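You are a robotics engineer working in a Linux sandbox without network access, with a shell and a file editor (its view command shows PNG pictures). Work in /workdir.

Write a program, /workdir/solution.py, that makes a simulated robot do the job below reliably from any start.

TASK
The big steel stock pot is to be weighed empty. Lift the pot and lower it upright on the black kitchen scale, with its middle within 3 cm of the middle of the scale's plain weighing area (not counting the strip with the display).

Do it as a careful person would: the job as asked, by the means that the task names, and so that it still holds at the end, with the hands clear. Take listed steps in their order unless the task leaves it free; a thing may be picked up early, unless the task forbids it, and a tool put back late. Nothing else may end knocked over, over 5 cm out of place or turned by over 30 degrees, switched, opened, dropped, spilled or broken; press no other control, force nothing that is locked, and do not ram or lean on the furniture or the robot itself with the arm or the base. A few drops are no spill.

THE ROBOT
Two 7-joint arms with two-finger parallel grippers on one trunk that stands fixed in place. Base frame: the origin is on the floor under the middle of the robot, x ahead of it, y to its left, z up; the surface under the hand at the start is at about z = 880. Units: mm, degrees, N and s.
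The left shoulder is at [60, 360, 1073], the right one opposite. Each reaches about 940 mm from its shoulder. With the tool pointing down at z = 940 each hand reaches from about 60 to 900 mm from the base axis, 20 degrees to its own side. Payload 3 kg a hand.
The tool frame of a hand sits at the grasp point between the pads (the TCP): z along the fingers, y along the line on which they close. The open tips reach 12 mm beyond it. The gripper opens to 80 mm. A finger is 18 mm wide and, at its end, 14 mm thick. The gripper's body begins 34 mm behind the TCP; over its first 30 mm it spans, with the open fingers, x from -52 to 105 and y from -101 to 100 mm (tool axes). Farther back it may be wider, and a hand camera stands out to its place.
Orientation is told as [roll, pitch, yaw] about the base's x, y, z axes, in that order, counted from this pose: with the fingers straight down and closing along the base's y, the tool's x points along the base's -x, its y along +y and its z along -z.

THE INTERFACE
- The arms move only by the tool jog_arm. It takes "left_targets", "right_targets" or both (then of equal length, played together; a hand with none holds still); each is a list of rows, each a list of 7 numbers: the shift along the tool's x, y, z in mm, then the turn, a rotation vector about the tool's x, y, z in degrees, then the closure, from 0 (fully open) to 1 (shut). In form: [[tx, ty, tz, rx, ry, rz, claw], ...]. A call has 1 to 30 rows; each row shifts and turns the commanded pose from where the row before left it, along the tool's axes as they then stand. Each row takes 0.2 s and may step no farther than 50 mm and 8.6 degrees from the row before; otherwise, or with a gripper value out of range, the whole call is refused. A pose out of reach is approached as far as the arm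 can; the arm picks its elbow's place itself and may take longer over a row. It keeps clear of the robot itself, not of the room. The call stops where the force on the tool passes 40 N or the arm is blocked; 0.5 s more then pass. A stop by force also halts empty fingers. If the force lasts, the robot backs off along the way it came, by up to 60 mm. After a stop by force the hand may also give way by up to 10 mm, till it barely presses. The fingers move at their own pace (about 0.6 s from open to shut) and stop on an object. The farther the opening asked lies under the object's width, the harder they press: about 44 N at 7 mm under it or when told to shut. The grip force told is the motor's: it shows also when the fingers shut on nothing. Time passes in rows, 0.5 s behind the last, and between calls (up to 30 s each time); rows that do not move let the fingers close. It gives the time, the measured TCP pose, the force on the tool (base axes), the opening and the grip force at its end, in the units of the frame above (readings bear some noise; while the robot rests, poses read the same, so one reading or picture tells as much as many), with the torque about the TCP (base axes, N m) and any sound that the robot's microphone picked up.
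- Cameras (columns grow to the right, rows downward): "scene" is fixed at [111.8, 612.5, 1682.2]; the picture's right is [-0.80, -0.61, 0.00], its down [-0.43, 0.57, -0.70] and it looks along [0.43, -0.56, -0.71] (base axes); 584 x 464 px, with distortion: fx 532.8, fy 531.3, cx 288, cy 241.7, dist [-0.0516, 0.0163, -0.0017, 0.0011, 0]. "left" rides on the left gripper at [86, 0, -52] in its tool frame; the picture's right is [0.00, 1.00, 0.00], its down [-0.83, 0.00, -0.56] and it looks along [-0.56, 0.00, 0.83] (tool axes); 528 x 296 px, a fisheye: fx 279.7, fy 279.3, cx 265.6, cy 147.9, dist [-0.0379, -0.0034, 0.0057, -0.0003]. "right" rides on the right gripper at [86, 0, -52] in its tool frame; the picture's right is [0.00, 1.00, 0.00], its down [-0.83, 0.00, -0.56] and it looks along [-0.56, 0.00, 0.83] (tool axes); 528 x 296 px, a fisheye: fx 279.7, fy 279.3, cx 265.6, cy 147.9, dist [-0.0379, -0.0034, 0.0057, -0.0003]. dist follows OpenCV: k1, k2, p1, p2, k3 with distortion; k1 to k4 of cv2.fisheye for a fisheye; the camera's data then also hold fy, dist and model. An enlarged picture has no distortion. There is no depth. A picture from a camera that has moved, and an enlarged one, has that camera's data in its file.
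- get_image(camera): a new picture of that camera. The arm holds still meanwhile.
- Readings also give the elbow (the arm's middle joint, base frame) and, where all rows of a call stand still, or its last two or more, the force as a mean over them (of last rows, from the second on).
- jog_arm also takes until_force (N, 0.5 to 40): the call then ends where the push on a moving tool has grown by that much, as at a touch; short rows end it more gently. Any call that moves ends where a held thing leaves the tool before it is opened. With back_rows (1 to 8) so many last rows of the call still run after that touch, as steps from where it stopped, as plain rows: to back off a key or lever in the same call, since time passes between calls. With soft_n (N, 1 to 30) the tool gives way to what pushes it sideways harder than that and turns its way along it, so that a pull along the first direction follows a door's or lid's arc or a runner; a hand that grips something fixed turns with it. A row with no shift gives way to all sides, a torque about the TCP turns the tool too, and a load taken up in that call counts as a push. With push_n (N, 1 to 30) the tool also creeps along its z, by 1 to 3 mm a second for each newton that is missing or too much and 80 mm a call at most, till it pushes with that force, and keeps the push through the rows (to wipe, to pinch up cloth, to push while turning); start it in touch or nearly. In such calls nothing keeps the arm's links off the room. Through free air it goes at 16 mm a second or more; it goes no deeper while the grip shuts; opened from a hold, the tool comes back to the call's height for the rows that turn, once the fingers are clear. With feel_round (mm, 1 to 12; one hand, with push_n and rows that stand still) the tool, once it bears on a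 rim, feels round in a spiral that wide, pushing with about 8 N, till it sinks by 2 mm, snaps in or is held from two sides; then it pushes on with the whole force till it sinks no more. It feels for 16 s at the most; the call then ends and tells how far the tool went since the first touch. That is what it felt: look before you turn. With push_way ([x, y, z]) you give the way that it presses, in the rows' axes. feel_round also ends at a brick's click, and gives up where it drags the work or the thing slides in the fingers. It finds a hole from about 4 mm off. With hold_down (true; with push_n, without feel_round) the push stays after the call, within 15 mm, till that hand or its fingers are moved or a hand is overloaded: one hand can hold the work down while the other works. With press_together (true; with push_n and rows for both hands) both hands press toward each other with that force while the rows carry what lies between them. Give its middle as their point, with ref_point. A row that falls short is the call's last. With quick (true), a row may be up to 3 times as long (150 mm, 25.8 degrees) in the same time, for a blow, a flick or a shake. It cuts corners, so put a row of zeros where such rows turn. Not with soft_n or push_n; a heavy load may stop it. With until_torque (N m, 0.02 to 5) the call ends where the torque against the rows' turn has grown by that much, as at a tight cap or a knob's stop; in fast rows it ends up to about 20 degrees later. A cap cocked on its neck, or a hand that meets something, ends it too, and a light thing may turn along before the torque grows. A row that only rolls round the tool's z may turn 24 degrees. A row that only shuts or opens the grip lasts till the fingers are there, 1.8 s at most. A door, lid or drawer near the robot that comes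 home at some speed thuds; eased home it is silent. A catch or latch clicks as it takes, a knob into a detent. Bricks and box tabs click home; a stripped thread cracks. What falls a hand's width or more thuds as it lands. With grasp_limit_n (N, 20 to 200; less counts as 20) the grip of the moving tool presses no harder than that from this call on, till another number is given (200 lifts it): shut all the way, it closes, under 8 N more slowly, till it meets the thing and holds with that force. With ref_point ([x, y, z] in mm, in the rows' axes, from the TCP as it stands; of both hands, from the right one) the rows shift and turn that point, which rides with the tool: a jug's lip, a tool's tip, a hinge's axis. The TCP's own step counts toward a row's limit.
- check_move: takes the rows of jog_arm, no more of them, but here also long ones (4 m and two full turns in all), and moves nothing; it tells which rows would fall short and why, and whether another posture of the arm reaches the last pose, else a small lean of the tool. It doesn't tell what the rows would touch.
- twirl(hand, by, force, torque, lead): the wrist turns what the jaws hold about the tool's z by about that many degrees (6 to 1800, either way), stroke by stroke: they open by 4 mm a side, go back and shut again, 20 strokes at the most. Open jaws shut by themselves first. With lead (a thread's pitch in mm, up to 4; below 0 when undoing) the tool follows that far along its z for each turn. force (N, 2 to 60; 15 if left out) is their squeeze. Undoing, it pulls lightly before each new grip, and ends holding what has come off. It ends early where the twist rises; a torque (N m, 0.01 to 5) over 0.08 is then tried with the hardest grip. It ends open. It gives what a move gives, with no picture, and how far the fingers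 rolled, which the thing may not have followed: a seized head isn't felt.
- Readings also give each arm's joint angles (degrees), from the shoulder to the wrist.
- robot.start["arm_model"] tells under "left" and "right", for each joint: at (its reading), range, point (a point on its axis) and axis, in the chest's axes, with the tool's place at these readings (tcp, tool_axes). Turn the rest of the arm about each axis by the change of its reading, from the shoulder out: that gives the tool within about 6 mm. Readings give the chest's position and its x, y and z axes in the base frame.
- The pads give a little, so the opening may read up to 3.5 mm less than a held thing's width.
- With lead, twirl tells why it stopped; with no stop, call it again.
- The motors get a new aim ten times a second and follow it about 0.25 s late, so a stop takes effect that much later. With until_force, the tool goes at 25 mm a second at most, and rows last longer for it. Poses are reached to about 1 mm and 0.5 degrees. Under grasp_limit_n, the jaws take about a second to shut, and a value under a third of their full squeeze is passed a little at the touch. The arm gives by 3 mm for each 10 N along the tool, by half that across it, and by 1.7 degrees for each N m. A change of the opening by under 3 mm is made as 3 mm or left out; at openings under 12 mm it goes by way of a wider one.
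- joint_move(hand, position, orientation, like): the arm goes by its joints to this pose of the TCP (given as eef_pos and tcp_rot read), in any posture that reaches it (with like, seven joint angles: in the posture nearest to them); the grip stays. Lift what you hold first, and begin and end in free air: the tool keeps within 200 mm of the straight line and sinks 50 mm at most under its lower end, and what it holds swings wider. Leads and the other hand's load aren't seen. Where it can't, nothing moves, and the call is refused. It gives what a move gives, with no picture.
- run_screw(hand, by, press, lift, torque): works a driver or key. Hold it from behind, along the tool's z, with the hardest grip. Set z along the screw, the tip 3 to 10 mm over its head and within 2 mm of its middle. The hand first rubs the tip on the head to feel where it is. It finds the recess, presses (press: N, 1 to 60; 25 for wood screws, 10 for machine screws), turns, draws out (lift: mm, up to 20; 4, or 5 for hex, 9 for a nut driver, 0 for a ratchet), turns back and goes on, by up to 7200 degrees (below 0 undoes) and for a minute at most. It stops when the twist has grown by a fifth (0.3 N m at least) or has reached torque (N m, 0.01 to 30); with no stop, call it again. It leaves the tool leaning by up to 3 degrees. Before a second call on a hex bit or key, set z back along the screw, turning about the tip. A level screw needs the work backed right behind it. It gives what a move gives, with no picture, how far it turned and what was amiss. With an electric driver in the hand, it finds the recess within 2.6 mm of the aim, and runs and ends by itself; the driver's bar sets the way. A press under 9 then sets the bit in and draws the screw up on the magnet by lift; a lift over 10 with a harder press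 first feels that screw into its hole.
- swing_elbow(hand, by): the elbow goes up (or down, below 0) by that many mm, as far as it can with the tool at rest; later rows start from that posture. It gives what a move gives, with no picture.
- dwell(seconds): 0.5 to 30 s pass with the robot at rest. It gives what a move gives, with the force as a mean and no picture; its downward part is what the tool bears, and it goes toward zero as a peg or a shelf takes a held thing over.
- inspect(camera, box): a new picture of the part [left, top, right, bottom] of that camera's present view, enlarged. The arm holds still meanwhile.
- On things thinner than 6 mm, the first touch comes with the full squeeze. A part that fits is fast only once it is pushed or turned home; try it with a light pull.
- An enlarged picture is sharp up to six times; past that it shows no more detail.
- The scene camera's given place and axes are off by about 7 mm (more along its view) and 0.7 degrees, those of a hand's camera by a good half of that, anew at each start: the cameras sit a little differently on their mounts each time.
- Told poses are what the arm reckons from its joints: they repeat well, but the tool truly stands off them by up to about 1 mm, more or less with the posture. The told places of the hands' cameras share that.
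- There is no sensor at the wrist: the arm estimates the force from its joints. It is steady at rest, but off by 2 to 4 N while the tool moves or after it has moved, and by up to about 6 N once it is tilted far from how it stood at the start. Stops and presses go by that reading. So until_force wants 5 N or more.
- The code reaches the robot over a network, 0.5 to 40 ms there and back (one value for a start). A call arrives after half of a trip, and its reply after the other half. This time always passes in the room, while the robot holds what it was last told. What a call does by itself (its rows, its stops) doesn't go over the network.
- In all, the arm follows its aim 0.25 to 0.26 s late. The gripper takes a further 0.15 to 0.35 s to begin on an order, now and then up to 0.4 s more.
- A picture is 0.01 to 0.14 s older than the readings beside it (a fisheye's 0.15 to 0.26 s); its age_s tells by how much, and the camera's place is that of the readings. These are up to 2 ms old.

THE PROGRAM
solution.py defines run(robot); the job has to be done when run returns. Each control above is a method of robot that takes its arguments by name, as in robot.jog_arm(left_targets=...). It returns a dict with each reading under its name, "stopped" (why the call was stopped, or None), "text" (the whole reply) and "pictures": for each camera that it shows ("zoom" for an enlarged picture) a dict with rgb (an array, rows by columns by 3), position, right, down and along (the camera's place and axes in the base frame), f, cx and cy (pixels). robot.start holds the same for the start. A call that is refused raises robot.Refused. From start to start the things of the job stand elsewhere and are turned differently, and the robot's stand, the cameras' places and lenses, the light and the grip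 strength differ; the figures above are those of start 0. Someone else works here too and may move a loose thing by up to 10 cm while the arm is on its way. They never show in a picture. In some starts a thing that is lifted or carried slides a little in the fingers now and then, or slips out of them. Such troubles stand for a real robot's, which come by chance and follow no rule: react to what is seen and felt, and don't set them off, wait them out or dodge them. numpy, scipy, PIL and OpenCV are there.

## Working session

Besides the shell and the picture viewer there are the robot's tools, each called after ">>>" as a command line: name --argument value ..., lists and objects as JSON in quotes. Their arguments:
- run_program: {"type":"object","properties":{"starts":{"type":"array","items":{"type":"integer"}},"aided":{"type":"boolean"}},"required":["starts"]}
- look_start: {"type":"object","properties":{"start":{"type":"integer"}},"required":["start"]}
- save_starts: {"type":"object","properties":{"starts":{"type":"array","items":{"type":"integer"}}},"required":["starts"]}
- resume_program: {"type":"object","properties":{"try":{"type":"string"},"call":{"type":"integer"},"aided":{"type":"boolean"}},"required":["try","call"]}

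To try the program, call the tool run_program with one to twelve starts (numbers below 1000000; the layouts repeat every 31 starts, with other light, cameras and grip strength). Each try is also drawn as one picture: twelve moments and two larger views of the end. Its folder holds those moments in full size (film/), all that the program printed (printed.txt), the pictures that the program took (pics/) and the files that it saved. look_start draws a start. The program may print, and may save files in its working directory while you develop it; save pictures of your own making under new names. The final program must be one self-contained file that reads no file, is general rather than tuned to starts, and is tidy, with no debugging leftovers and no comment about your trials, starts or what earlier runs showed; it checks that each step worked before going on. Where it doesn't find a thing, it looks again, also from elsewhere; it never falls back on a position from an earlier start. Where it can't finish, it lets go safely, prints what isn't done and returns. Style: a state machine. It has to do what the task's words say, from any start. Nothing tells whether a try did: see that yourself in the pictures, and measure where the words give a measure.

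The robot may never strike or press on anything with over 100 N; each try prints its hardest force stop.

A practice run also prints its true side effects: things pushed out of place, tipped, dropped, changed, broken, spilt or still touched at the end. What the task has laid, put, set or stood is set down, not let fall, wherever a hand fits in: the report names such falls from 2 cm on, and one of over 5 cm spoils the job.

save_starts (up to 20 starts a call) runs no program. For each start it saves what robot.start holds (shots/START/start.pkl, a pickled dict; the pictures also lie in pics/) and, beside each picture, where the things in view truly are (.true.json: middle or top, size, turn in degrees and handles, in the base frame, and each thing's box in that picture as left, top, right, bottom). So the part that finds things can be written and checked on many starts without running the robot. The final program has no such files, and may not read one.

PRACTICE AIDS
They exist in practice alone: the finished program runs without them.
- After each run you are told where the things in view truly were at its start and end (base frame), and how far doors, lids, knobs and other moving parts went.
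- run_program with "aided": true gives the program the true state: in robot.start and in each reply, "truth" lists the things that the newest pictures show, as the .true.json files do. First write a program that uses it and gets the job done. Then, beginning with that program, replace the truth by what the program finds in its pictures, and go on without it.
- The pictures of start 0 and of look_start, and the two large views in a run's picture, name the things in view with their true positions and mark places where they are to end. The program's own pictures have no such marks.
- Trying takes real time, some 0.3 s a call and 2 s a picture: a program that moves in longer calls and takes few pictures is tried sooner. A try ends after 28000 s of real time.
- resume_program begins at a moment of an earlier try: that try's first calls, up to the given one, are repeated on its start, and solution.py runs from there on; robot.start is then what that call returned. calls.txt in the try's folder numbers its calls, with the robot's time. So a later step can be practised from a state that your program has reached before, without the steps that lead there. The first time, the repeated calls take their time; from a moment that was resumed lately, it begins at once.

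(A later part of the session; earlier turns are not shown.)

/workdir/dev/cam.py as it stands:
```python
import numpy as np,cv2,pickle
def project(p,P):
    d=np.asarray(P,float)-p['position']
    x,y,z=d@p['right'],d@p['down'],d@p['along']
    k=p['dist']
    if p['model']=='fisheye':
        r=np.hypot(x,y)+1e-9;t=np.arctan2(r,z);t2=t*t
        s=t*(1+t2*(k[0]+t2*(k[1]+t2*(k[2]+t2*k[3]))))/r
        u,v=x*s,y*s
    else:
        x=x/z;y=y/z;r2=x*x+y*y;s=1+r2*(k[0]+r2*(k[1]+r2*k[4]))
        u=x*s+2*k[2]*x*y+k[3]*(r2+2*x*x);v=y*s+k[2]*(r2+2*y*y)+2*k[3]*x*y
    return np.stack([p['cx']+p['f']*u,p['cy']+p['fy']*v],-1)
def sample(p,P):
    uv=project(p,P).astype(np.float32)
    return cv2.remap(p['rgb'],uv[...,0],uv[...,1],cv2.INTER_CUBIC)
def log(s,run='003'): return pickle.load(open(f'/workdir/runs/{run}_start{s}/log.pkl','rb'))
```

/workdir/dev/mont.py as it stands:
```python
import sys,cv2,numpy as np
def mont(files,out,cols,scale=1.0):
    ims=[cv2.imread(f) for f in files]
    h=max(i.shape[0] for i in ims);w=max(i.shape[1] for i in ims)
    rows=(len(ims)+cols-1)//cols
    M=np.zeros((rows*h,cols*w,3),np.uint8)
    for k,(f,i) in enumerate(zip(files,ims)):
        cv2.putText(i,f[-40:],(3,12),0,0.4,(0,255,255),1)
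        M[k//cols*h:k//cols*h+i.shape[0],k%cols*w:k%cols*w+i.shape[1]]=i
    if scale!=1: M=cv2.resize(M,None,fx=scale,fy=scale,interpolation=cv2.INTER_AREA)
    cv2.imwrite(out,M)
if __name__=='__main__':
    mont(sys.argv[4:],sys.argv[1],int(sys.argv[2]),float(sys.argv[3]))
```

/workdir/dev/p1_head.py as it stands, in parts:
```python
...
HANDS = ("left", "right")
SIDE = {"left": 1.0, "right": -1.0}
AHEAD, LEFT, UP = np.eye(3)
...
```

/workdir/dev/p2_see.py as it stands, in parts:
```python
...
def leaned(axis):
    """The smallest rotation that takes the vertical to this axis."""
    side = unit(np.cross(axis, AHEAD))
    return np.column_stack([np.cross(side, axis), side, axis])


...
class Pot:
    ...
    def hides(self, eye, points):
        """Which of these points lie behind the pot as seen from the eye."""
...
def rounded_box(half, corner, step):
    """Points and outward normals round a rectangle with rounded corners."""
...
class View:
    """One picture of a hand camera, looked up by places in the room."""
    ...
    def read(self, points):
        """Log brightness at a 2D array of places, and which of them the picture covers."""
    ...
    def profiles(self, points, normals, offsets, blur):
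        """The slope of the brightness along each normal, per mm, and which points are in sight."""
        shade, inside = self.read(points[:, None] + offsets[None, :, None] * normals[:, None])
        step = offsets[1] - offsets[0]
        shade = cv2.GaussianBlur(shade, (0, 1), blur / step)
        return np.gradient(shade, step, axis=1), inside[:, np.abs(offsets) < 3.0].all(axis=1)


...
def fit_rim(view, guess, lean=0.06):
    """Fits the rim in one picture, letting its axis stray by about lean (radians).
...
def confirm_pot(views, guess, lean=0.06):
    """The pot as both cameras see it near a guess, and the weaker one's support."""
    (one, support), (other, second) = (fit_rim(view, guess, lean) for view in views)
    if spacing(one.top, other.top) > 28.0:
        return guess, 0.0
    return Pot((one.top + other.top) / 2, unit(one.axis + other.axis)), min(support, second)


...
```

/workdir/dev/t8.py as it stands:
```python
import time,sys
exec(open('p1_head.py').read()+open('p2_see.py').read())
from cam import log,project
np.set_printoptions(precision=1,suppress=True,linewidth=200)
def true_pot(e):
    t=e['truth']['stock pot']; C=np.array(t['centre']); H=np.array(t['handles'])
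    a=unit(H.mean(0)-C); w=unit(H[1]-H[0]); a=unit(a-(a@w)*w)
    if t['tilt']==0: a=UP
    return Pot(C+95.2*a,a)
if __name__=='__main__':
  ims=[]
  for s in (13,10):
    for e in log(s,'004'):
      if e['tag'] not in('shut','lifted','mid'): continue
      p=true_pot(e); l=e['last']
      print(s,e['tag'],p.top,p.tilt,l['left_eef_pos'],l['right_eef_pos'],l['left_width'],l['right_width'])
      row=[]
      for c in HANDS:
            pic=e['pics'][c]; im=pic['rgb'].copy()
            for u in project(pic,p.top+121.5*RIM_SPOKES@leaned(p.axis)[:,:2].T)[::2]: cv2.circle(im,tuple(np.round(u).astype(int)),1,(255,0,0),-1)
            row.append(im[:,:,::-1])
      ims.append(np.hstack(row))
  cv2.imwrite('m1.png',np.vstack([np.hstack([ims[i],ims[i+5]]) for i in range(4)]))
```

View /workdir/runs/005_start0/film.png

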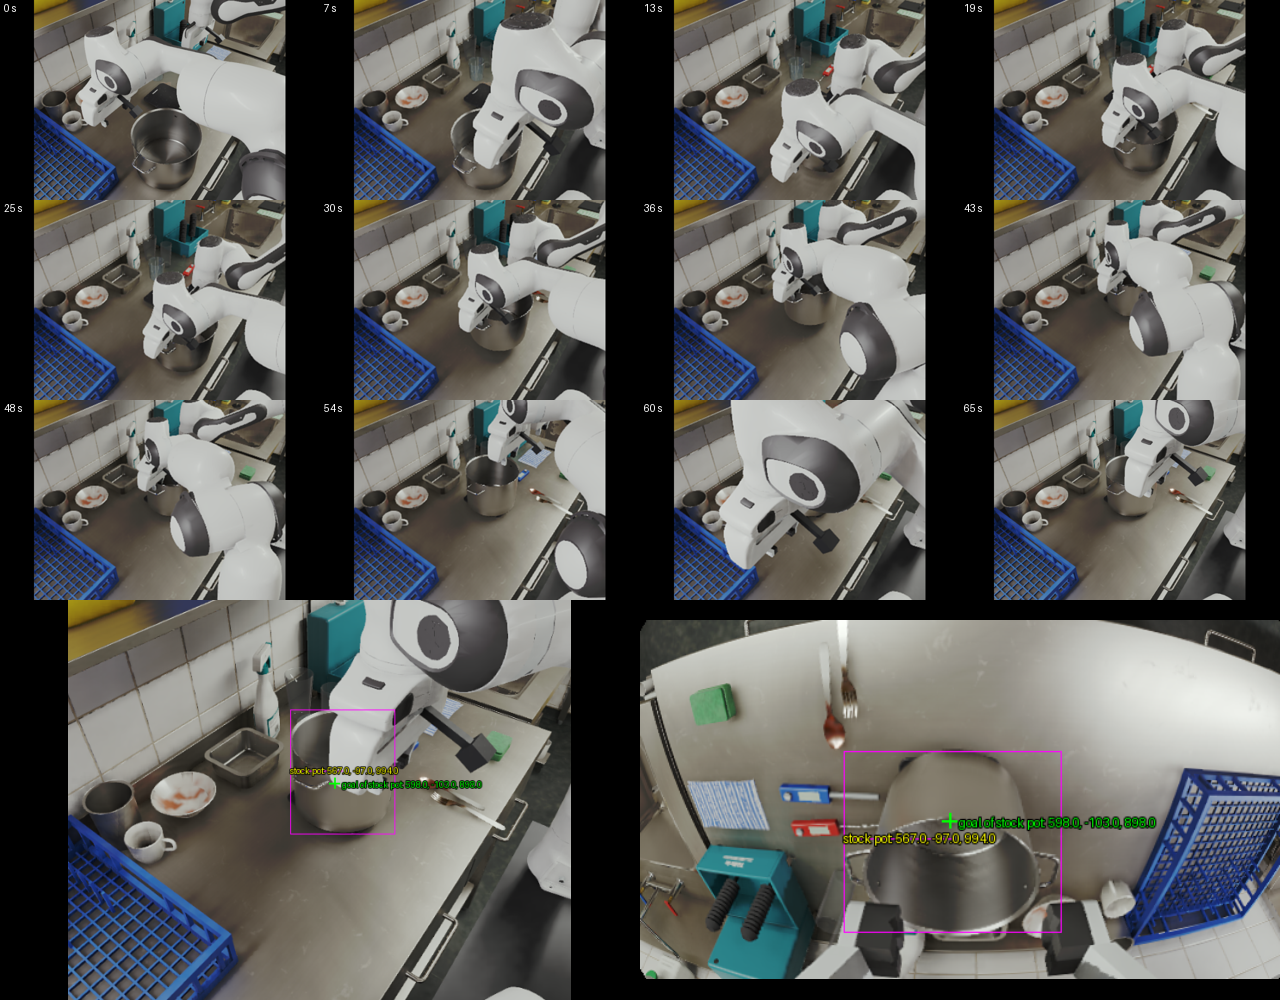

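```bash
cd /workdir; ls runs/005_start0/pics | grep right.png | tr '\n' ' '; cat > dev/brief.py <<'E'
import sys,re
for f in sys.argv[1:]:
    print('==',f)
    for l in open(f):
        l=l.rstrip()
        if l.startswith('   jog'):
            m=re.findall(r'\| (\w) \[([^\]]*)\] \[([^\]]*)\] F\[([^\]]*)\] w([\d.]+)',l)
            o='   '+l.split()[1]
            for h,p,r,F,w in m:
                p=[round(float(x)) for x in p.split()];F=[round(float(x)) for x in F.split()];r=[round(float(x)) for x in r.split()]
                o+=f' {h}{p[0]},{p[1]},{p[2]} r{r[0]},{r[2]} F{F[0]},{F[1]},{F[2]} w{float(w):.0f}'
            if 'stopped' in l: o+=' STOP '+l[l.index('stopped')+15:][:45]
            print(o)
        else:
            l=re.sub(r'array|\.0\b|[\[\]\(\)\'{}]','',l); print(re.sub(' +',' ',l).replace(', ',','))
E
python dev/brief.py runs/005_start10/log.txt | sed -n '8,$p' | head -90
```

```text
000_right.png 003_right.png 007_right.png 012_right.png 017_right.png 022_right.png 029_right.png 032_right.png 035_right.png 039_right.png 042_right.png 045_right.png 048_right.png 052_right.png 055_right.png 058_right.png 061_right.png 075_right.png 078_right.png 082_right.png 085_right.png 088_right.png    12.0 l464,358,1103 r0,0 F0,2,1 w44 r464,127,1103 r0,0 F-1,1,1 w44
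APPROACH -> GRIP pot 464. ,242.5,1071. ,0 pan 591.9 -35. left,right d TRUE 469,241,976,-90,0 598,-37,898
   14.2 l464,358,1062 r0,0 F-2,1,0 w44 r464,127,1063 r0,0 F0,2,0 w44
   15.5 l464,358,1062 r0,0 F-2,1,0 w14 r464,127,1063 r0,0 F0,2,-1 w14
   16.8 l464,358,1046 r0,0 F-2,1,0 w14 r464,127,1047 r0,0 F0,2,0 w14
   17.9 l464,358,1046 r0,1 F-1,-1,0 w5 r463,128,1047 r0,-1 F-2,4,0 w5
GRIP -> LIFT pot 464. ,242.5,1071. ,0 pan 591.9 -35. left,right d l: 24.8,r: 24.1 TRUE 469,243,976,-90,0 598,-37,898
   19.9 l464,360,1089 r1,1 F4,5,-14 w4 r463,128,1092 r1,1 F-5,-2,-2 w7
LIFT -> CARRY pot 464. ,242.5,1117. ,0 pan 591.9 -35. left,right d l: 24.8,r: 24.1 TRUE 460,249,1012,-94,4 598,-37,898
CARRY -> SET_DOWN pot 463.2,244. ,1117. ,0 pan 593.9 -34.7 left,right d l: 22.8,r: 7.6 TRUE 460,249,1012,-94,4 598,-37,898
   22.4 l464,360,1055 r2,1 F6,5,-14 w4 r462,129,1062 r2,3 F-5,0,-3 w5 STOP 8 (left hand): the force on the tool changed 
   23.5 l464,360,1054 r1,1 F6,9,-12 w4 r462,129,1062 r2,2 F-6,-2,3 w5
   24.6 l464,360,1052 r1,1 F5,8,-10 w4 r462,129,1061 r2,2 F-6,0,3 w5
   25.7 l464,360,1050 r1,1 F5,9,-9 w4 r462,129,1061 r2,2 F-5,0,3 w5
   26.8 l464,359,1048 r0,1 F5,8,-6 w4 r462,129,1061 r2,2 F-4,1,2 w4
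   27.9 l464,360,1047 r0,0 F4,6,-4 w4 r461,129,1061 r2,2 F-4,3,1 w4
   29.0 l464,360,1047 r0,1 F4,8,2 w4 r461,129,1061 r2,3 F-4,3,0 w4
SET_DOWN -> LET_GO pot 463.2,244. ,1117. ,0 pan 593.9 -34.7 left,right d l: 22.8,r: 7.6 TRUE 461,245,976,-94,0 598,-37,898
   30.7 l465,360,1047 r0,1 F1,4,1 w24 r461,130,1061 r2,2 F0,3,0 w24
   32.0 l464,358,1057 r0,0 F1,2,0 w24 r461,130,1061 r2,2 F1,3,1 w24
   33.1 l464,358,1057 r0,0 F1,0,1 w44 r461,130,1061 r2,2 F1,3,1 w44
   34.8 l463,358,1097 r0,0 F0,2,0 w44 r463,127,1100 r1,2 F-1,2,0 w44
   36.1 l404,358,1102 r0,0 F-1,2,0 w44 r403,126,1104 r1,2 F-1,4,0 w44
LET_GO -> INSPECT pot 463.2,244. ,1117. ,0 pan 593.9 -34.7 left,right d l: -32,r: -32 TRUE 461,246,976,-94,0 598,-37,898
   38.0 l324,369,1271 r0,0 F0,1,1 w44 r322,113,1271 r1,2 F1,5,-1 w44
INSPECT -> APPROACH pot 456.7,248. ,1071. ,0 pan 592. -35.4 left,right d l: -32,r: -32 TRUE 461,246,976,-94,0 598,-37,898
   40.6 l396,363,1108 r0,0 F1,-1,1 w44 r397,139,1109 r1,2 F0,1,-1 w44
   41.9 l457,363,1103 r0,0 F1,0,0 w44 r457,133,1104 r1,2 F1,3,0 w44
APPROACH -> GRIP pot 455.6,247.7,1071. ,0 pan 592. -35.4 left,right d l: -32,r: -32 TRUE 461,246,976,-94,0 598,-37,898
   44.0 l456,363,1063 r0,0 F0,0,2 w44 r456,133,1063 r1,2 F-1,2,-1 w44
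   45.4 l456,363,1063 r0,0 F0,0,2 w14 r456,133,1063 r2,2 F0,2,0 w14
   46.6 l456,363,1047 r0,0 F0,0,3 w14 r456,134,1047 r2,2 F0,2,1 w14
   47.8 l455,362,1047 r0,1 F0,-3,4 w4 r456,134,1047 r1,1 F1,4,1 w4
GRIP -> LIFT pot 455.6,247.7,1071. ,0 pan 592. -35.4 left,right d l: 23.9,r: 23.9 TRUE 461,248,976,-94,0 598,-37,898
   49.7 l456,364,1092 r1,0 F2,2,-13 w4 r456,132,1093 r2,1 F-2,0,-1 w7
LIFT -> CARRY pot 455.6,247.7,1117. ,0 pan 592. -35.4 left,right d l: 23.9,r: 23.9 TRUE 453,257,1009,-98,6 598,-37,898
CARRY -> SET_DOWN pot 456.1,248.1,1117. ,0 pan 594.2 -35.2 left,right d l: 22.4,r: -7.1 TRUE 453,257,1009,-98,6 598,-37,898
   51.3 l456,364,1072 r1,0 F1,3,-11 w4 r456,132,1072 r2,1 F-1,0,-2 w7
   52.4 l456,364,1070 r1,0 F0,5,-11 w4 r456,132,1071 r2,1 F-1,-1,-3 w7
   53.5 l456,364,1067 r1,0 F-1,6,-10 w4 r456,132,1071 r2,1 F-1,-1,-3 w7
   54.6 l456,364,1065 r1,0 F0,5,-10 w4 r456,132,1071 r2,1 F0,-1,-3 w7
   55.7 l455,364,1062 r1,0 F0,4,-10 w4 r456,132,1071 r2,1 F0,0,-3 w7
   56.8 l456,364,1061 r1,0 F0,5,-10 w3 r456,132,1071 r2,1 F0,-1,-3 w7
   57.9 l456,364,1058 r1,0 F0,4,-10 w3 r456,132,1071 r2,1 F-1,0,-3 w7
   59.0 l456,364,1056 r1,0 F0,6,-9 w3 r456,132,1071 r2,1 F-1,-1,-3 w7
   60.1 l455,364,1053 r1,0 F0,4,-9 w3 r456,133,1072 r2,1 F-1,0,-2 w7
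   61.2 l456,364,1051 r1,0 F0,6,-8 w3 r456,132,1072 r2,1 F-1,-1,-2 w6
   62.3 l456,364,1049 r0,0 F-1,5,-7 w3 r456,133,1072 r2,1 F-1,0,-2 w6
   63.4 l456,364,1048 r0,0 F-1,4,-5 w3 r456,133,1072 r2,1 F-1,-1,-2 w6
   64.5 l456,364,1048 r0,0 F-2,5,0 w3 r456,133,1072 r2,1 F-2,0,-2 w6
   65.7 l456,364,1048 r0,0 F-4,5,5 w3 r456,133,1072 r2,1 F-1,0,-3 w6
SET_DOWN -> LET_GO pot 456.1,248.1,1117. ,0 pan 594.2 -35.2 left,right d l: 22.4,r: -7.1 TRUE 454,249,976,-98,0 598,-37,898
   67.6 l457,364,1049 r1,0 F1,0,3 w24 r456,133,1073 r2,1 F1,3,-2 w24
   68.9 l455,363,1054 r0,0 F-1,1,1 w24 r456,133,1073 r2,1 F1,3,-2 w24
   70.0 l455,363,1054 r0,0 F-1,-1,1 w44 r456,133,1073 r2,1 F2,3,-2 w44
   71.7 l456,363,1094 r0,0 F0,0,0 w44 r456,132,1097 r2,1 F0,4,0 w44
   73.0 l395,364,1099 r0,0 F0,1,0 w44 r396,131,1102 r2,1 F0,3,-1 w44
LET_GO -> INSPECT pot 456.1,248.1,1117. ,0 pan 594.2 -35.2 left,right d l: -32,r: -32 TRUE 454,257,976,-98,0 598,-37,898
   74.9 l317,373,1271 r0,0 F2,2,0 w44 r315,116,1269 r2,1 F2,3,0 w44
INSPECT -> APPROACH pot 449.2,259. ,1071. ,0 pan 591.6 -35.3 left,right d l: -32,r: -32 TRUE 454,257,976,-98,0 598,-37,898
   77.4 l388,374,1108 r0,0 F0,1,1 w44 r389,150,1110 r2,1 F0,-1,0 w44
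   78.7 l449,374,1103 r0,0 F1,2,0 w44 r450,145,1104 r2,1 F1,3,0 w44
APPROACH -> GRIP pot 447.6,258.8,1071. ,0 pan 591.6 -35.3 left,right d l: -32,r: -32 TRUE 454,257,976,-98,0 598,-37,898
   80.9 l448,374,1063 r0,0 F1,2,2 w44 r447,144,1063 r2,1 F1,2,0 w44
   82.2 l448,374,1063 r0,0 F1,2,2 w14 r447,144,1063 r2,1 F1,2,0 w14
   83.5 l448,374,1056 r0,0 F0,3,2 w14 r448,145,1056 r2,1 F1,2,-2 w14 STOP 4 (left hand): the force on the tool changed 
   84.6 l448,374,1056 r0,1 F2,0,2 w3 r447,145,1055 r1,1 F0,3,0 w3
GRIP -> LIFT pot 447.6,258.8,1071. ,0 pan 591.6 -35.3 left,right d l: 14.9,r: 15.6 TRUE 454,260,976,-98,0 598,-37,898
   86.5 l448,373,1098 r0,1 F2,-2,-6 w3 r446,144,1096 r1,1 F-2,7,-9 w3
LIFT -> CARRY pot 447.6,258.8,1117. ,0 pan 591.6 -35.3 left,right d l: 14.9,r: 15.6 TRUE 453,260,1017,-98,1 598,-37,898
   87.7 l448,373,1104 r0,1 F1,-2,-6 w3 r446,144,1102 r0,1 F-1,6,-10 w3
CARRY -> CARRY pot 446.9,258.9,1117. ,0 pan 593.7 -34.8 left,right d l: 14.4,r: 15.6 TRUE 453,259,1023,-98,0 598,-37,898
   89.3 l464,345,1103 r0,1 F2,-1,-7 w3 r462,116,1101 r1,1 F-2,5,-10 w3
CARRY -> CARRY pot 447.1,258.7,1117. ,0 pan 593.7 -34.8 left,right d l: 14.9,r: 15.6 TRUE 469,231,1022,-98,0 598,-37,898
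   90.9 l479,316,1103 r0,1 F2,-3,-6 w3 r479,87,1101 r1,1 F-1,8,-8 w3
CARRY -> CARRY pot 463. ,230.6,1117. ,0 pan 593.7 -35.5 left,right d l: 14.9,r: 15.6 TRUE 484,203,1022,-98,0 598,-37,898
   92.5 l494,287,1103 r0,1 F1,-3,-6 w3 r494,58,1100 r1,1 F-2,6,-8 w3
CARRY -> CARRY pot 478.9,201.9,1117. ,0 pan 593.7 -35.5 left,right d l: 14.9,r: 16.1 TRUE 500,174,1021,-98,1 598,-37,898
   94.0 l510,258,1103 r0,1 F1,-2,-5 w3 r510,29,1102 r0,2 F-4,6,-10 w3
CARRY -> CARRY pot 494.2,172.8,1117. ,0 pan 593.7 -35.9 left,right d l: 15.4,r: 16.1 TRUE 516,144,1022,-97,0 598,-37,898
   95.6 l525,229,1103 r0,1 F2,0,-4 w3 r527,0,1102 r0,2 F-3,5,-10 w3
CARRY -> CARRY pot 510.1,143.8,1117. ,0 pan 594. -36.3 left,right d l: 15.4,r: 15.6 TRUE 531,115,1022,-97,0 598,-37,898
   97.2 l541,200,1104 r0,1 F6,1,-5 w3 r542,-29,1101 r1,2 F-5,3,-9 w3
CARRY -> CARRY pot 526. ,114.7,1117. ,0 pan 594. -36.6 left,right d l: 15.4,r: 15.6 TRUE 547,86,1022,-97,1 598,-37,898
   98.8 l556,171,1103 r0,1 F6,1,-7 w3 r559,-58,1101 r1,2 F-3,3,-11 w3
CARRY -> CARRY pot 541.6,85.5,1117. ,0 pan 593.9 -36.8 left,right d l: 15.4,r: 15.6 TRUE 563,57,1022,-97,1 598,-37,898
   100.4 l571,142,1103 r0,1 F6,0,-7 w3 r574,-87,1100 r1,2 F-5,2,-11 w3
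CARRY -> CARRY pot 557.5,56.5,1117. ,0 pan 593.5 -37.2 left,right d l: 15.9,r: 15.6 TRUE 578,28,1021,-97,1 598,-37,898
   101.9 l586,112,1103 r0,1 F5,2,-6 w3 r589,-116,1100 r1,2 F-6,2,-9 w3
CARRY -> CARRY pot 572.8,27.3,1117. ,0 pan 593.5 -37.2 left,right d l: 15.4,r: 16.1 TRUE 593,-1,1021,-97,1 598,-37,898
```

```bash
cd /workdir; python dev/brief.py runs/005_start6/log.txt runs/005_start13/log.txt | grep -E '==|CARRY|INSPECT ->' | cut -c1-150; python dev/mont.py dev/m1.png 3 1 runs/005_start0/pics/0{45,48,52,55,58,75}_right.png
```

```text
== runs/005_start6/log.txt
INSPECT -> APPROACH pot 468. ,248.9,1071. ,0 pan 595.8 -46.2 left,right d TRUE 466,251,976,-90,0 598,-49,898
LIFT -> CARRY pot 467.2,248.7,1117. ,0 pan 595.8 -46.2 left,right d l: 23.9,r: 23.8 TRUE 466,249,1017,-90,0 598,-49,898
CARRY -> CARRY pot 466.9,248.6,1117. ,0 pan 597.2 -46.5 left,right d l: 24.9,r: 23.8 TRUE 479,220,1020,-90,0 598,-49,898
CARRY -> CARRY pot 480.9,219.8,1117. ,0 pan 597.3 -46.6 left,right d l: 24.4,r: 23.3 TRUE 493,191,1021,-90,0 598,-49,898
CARRY -> CARRY pot 494.6,190.4,1117. ,0 pan 597.5 -46.5 left,right d l: 24.4,r: 24.3 TRUE 508,162,1021,-90,0 598,-49,898
CARRY -> CARRY pot 508.8,161.6,1117. ,0 pan 597.4 -46.9 left,right d l: 23.9,r: 24.3 TRUE 521,132,1022,-90,0 598,-49,898
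CARRY -> CARRY pot 522.3,132.3,1117. ,0 pan 597. -46.6 left,right d l: 23.9,r: 24.3 TRUE 535,103,1021,-90,0 598,-49,898
CARRY -> CARRY pot 536. ,102.9,1117. ,0 pan 597.1 -46.6 left,right d l: 24.4,r: 24.3 TRUE 549,74,1021,-90,0 598,-49,898
CARRY -> CARRY pot 550.1,74. ,1117. ,0 pan 597.6 -46.5 left,right d l: 24.4,r: 24.3 TRUE 564,44,1021,-90,0 598,-49,898
CARRY -> CARRY pot 564.5,44.6,1117. ,0 pan 597.2 -46.8 left,right d l: 23.9,r: 24.3 TRUE 577,16,1021,-90,0 598,-49,898
CARRY -> CARRY pot 577.9,15.5,1117. ,0 pan 597.2 -46.8 left,right d l: 24.4,r: 24.3 TRUE 591,-13,1021,-90,0 598,-49,898
CARRY -> CARRY pot 592. ,-13.1,1117. ,0 pan 597.2 -46.8 left,right d l: 24.4,r: 24.3 TRUE 605,-42,1021,-90,0 598,-49,898
CARRY -> SET_DOWN pot 605.6,-42.1,1117. ,0 pan 597.2 -46.8 left,right d l: 24.4,r: 24.3 TRUE 605,-42,1021,-90,0 598,-49,898
INSPECT -> DONE pot 607.1,-45.9,1089. ,0 pan 598.3 -50.7 left,right d l: -32,r: -32 TRUE 605,-42,994,-90,0 598,-49,898
== runs/005_start13/log.txt
INSPECT -> APPROACH pot 520.4,134.2,1071. ,0 pan 595.6 -153.2 left,right d TRUE 522,136,976,-90,0 598,-147,898
LIFT -> CARRY pot 521.5,135.1,1117. ,0 pan 595.6 -153.2 left,right d l: 23.7,r: 23.6 TRUE 521,135,1020,-90,0 598,-147,898
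CARRY -> CARRY pot 521.5,135.3,1117. ,0 pan 597.1 -151.9 left,right d l: 24.7,r: 23.6 TRUE 531,104,1021,-90,0 598,-147,898
CARRY -> CARRY pot 531.2,103.9,1117. ,0 pan 597.1 -152.3 left,right d l: 24.7,r: 23.6 TRUE 540,72,1021,-90,0 598,-147,898
CARRY -> CARRY pot 540.3,71.9,1117. ,0 pan 597.2 -152.7 left,right d l: 24.7,r: 24.1 TRUE 550,41,1022,-90,0 598,-147,898
CARRY -> CARRY pot 550. ,40.7,1117. ,0 pan 597.4 -152.6 left,right d l: 24.7,r: 23.6 TRUE 559,9,1022,-90,0 598,-147,898
CARRY -> CARRY pot 559.3,9.1,1117. ,0 pan 597.2 -153.3 left,right d l: 24.2,r: 23.6 TRUE 568,-22,1022,-90,0 598,-147,898
CARRY -> CARRY pot 568.5,-22.5,1117. ,0 pan 597.7 -153. left,right d l: 24.7,r: 24.1 TRUE 578,-54,1022,-90,0 598,-147,898
CARRY -> CARRY pot 577.8,-53.8,1117. ,0 pan 593.9 -153.2 left,right d l: 24.7,r: 23.6 TRUE 586,-86,1022,-90,0 598,-147,898
CARRY -> CARRY pot 586.,-86.,1117.,0 pan 593.9 -153.2 left,right d l: 24.2,r: 24.6 TRUE 594,-118,1022,-90,0 598,-147,898
CARRY -> CARRY pot 594. ,-117.4,1117. ,0 pan 593.9 -153.2 left,right d l: 24.7,r: 24.1 TRUE 602,-149,1021,-90,0 598,-147,898
CARRY -> SET_DOWN pot 602.5,-148.9,1117. ,0 pan 593.9 -153.2 left,right d l: 24.2,r: 24.1 TRUE 602,-149,1021,-90,0 598,-147,898
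INSPECT -> DONE pot 601.8,-145.3,1089. ,0 pan 595.3 -153.3 left,right d l: -32,r: -32 TRUE 603,-143,994,-90,0 598,-147,898
```

View /workdir/dev/m1.png

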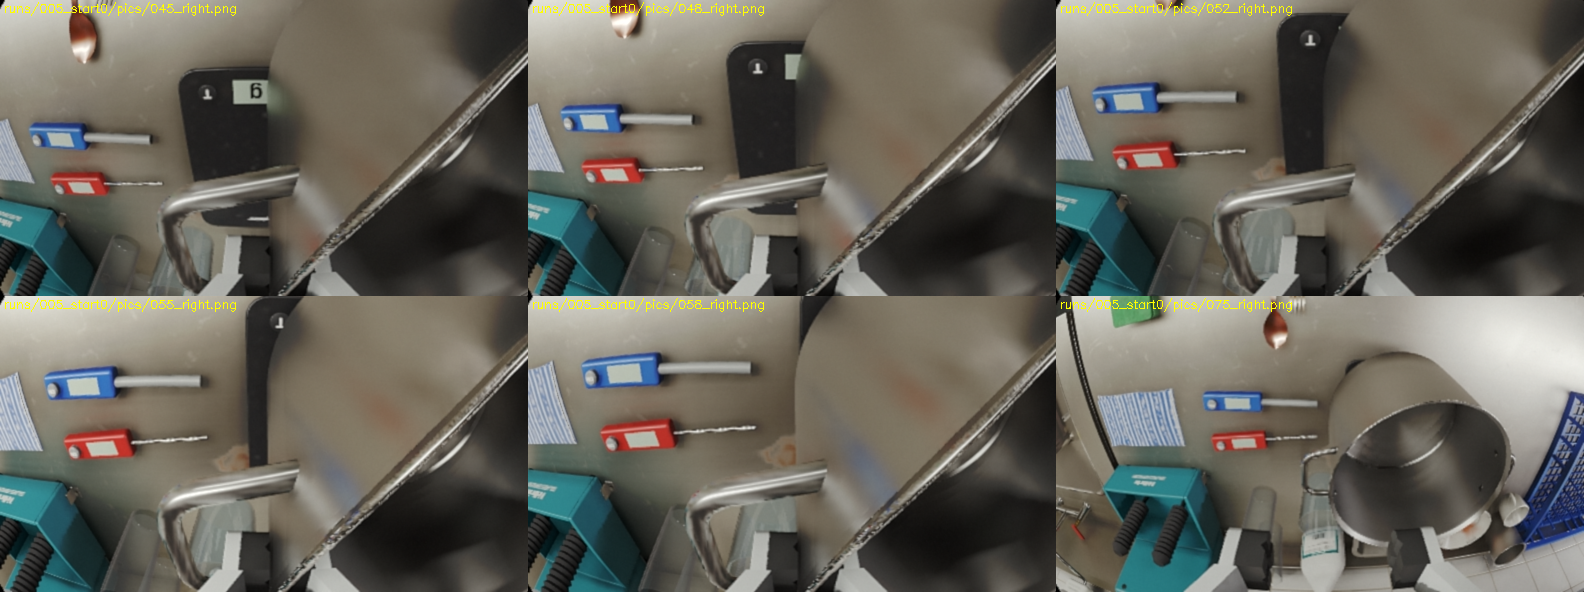

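```bash
cd /workdir/dev; cat > t17.py <<'E'
import time,sys
exec(open('p1_head.py').read()+open('p2_see.py').read())
from cam import log,project,sample
from t8 import true_pot
ims=[]
for s in (3,13,15,18):
  e=[e for e in log(s,'004') if e['tag']=='over'][0]; T=true_pot(e)
  for c in HANDS:
    v=View(e['pics'][c]); p,_=fit_rim(v,T); K=3
    a=np.arange(-70,70,1/K); b=SIDE[c]*np.arange(90,180,1/K)
    L=np.stack(list(np.meshgrid(a,b,indexing='ij')),-1); L=np.dstack([L,-30+0*L[...,0]])
    im=sample(e['pics'][c],p.top+L@leaned(p.axis).T).copy()
    for x in range(-60,61,10):
        for y in range(100,171,10): cv2.circle(im,((y-90)*K,(x+70)*K),1,(255,0,0) if x%50 and y%50 else (0,255,0),-1)
    ims.append(im[:,:,::-1])
cv2.imwrite('m1.png',np.vstack([np.hstack(ims[0::2]),np.hstack(ims[1::2])]))
E
python t17.py
```

```text
(no output)
```

View /workdir/dev/m1.png

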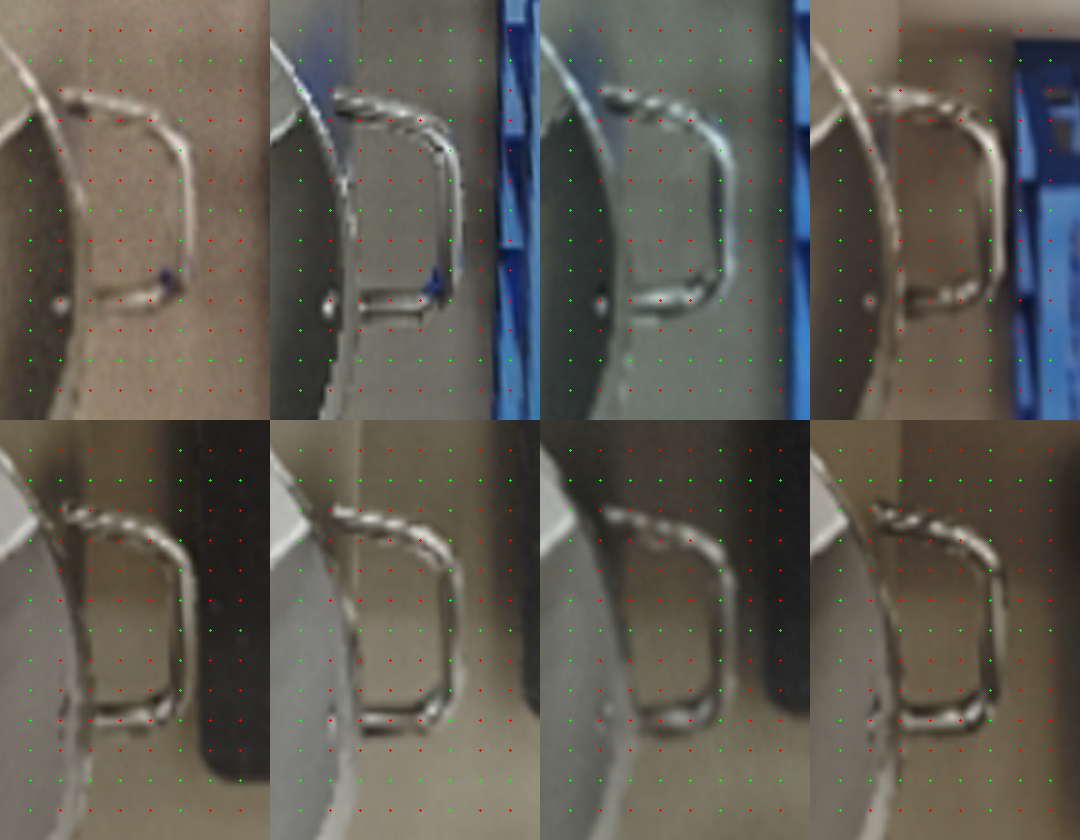

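```bash
cd /workdir/dev; cat > t18.py <<'E'
import time,sys
exec(open('p1_head.py').read()+open('p2_see.py').read())
from cam import log,project,sample
from t8 import true_pot
np.set_printoptions(precision=1,suppress=True,linewidth=200)
def heading(views,pot):
    H=np.radians(np.arange(-90,90,1.))
    pts,nrm=rounded_box(np.array([LEG,150.]),14.,3.)
    k=np.abs(pts[:,1])>125; pts,nrm=pts[k],nrm[k]
    F=leaned(pot.axis)@Rotation.from_rotvec(H[:,None]*UP).as_matrix()
    P=pot.top-DZ*pot.axis+np.einsum('hij,nj->hni',F[:,:,:2],pts); N=np.einsum('hij,nj->hni',F[:,:,:2],nrm)
    tot=cnt=0
    for v in views:
        sl,seen=v.profiles(P.reshape(-1,3),N.reshape(-1,3),np.arange(-W,W+.1,1.),1.)
        seen&=~pot.hides(v.eye,P.reshape(-1,3))
        st=np.tanh(np.minimum(sl.max(1),-sl.min(1)).clip(0)/SAT) if RIDGE else np.tanh(np.abs(sl).mean(1)/SAT)
        tot=tot+(st*seen).reshape(len(H),-1).sum(1); cnt=cnt+seen.reshape(len(H),-1).sum(1)
    sc=tot/(cnt+20); i=sc.argmax(); far=np.abs(np.angle(np.exp(2j*(H-H[i])))/2)>np.radians(8)
    return np.degrees(H[i]),sc[i],sc[far].max()
D=[]
for run,S in (('004',[3,6,10,13,14,15,16,17,18,19]),('003',range(1,13))):
  for s in S:
    for e in log(s,run):
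      if e['tag'] in('over','tilted'):
        V=[View(e['pics'][c]) for c in HANDS]; T=true_pot(e); D.append((V,confirm_pot(V,T)[0],[fit_rim(v,T)[0] for v in V],e['truth']['stock pot']['yaw']+90))
base=dict(LEG=33.,DZ=32.,W=6.,SAT=.04,RIDGE=1)
for ch in [{},dict(RIDGE=0),dict(LEG=31.),dict(DZ=30.),dict(DZ=34.),dict(W=8.),dict(W=4.),dict(SAT=.02),dict(SAT=.08)]:
    globals().update(base);globals().update(ch)
    A=np.array([[*heading(V,p),y] for V,p,_,y in D]); e=A[:,0]-A[:,3]
    print(ch,'err',np.sort(np.abs(e))[-4:],'sd',e.std().round(2),'score min',A[:,1].min().round(2),'ratio',np.sort(A[:,1]/A[:,2])[:3].round(2).tolist())
E
python t18.py
```

```text
{} err [2. 2. 2. 3.] sd 1.29 score min 0.44 ratio [1.48, 1.59, 1.61]
{'RIDGE': 0} err [2. 2. 3. 3.] sd 1.32 score min 0.45 ratio [1.1, 1.22, 1.38]
{'LEG': 31.0} err [2. 2. 2. 2.] sd 1.15 score min 0.49 ratio [1.53, 1.74, 1.82]
{'DZ': 30.0} err [2. 2. 2. 3.] sd 1.34 score min 0.43 ratio [1.43, 1.6, 1.71]
{'DZ': 34.0} err [2. 2. 2. 3.] sd 1.25 score min 0.43 ratio [1.48, 1.63, 1.66]
{'W': 8.0} err [2. 2. 2. 3.] sd 1.27 score min 0.53 ratio [1.37, 1.62, 1.66]
{'W': 4.0} err [2. 2. 2. 2.] sd 1.21 score min 0.22 ratio [1.42, 1.53, 1.59]
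{'SAT': 0.02} err [2. 2. 2. 2.] sd 1.29 score min 0.58 ratio [1.43, 1.53, 1.62]
{'SAT': 0.08} err [2. 2. 2. 3.] sd 1.21 score min 0.28 ratio [1.37, 1.65, 1.65]
```

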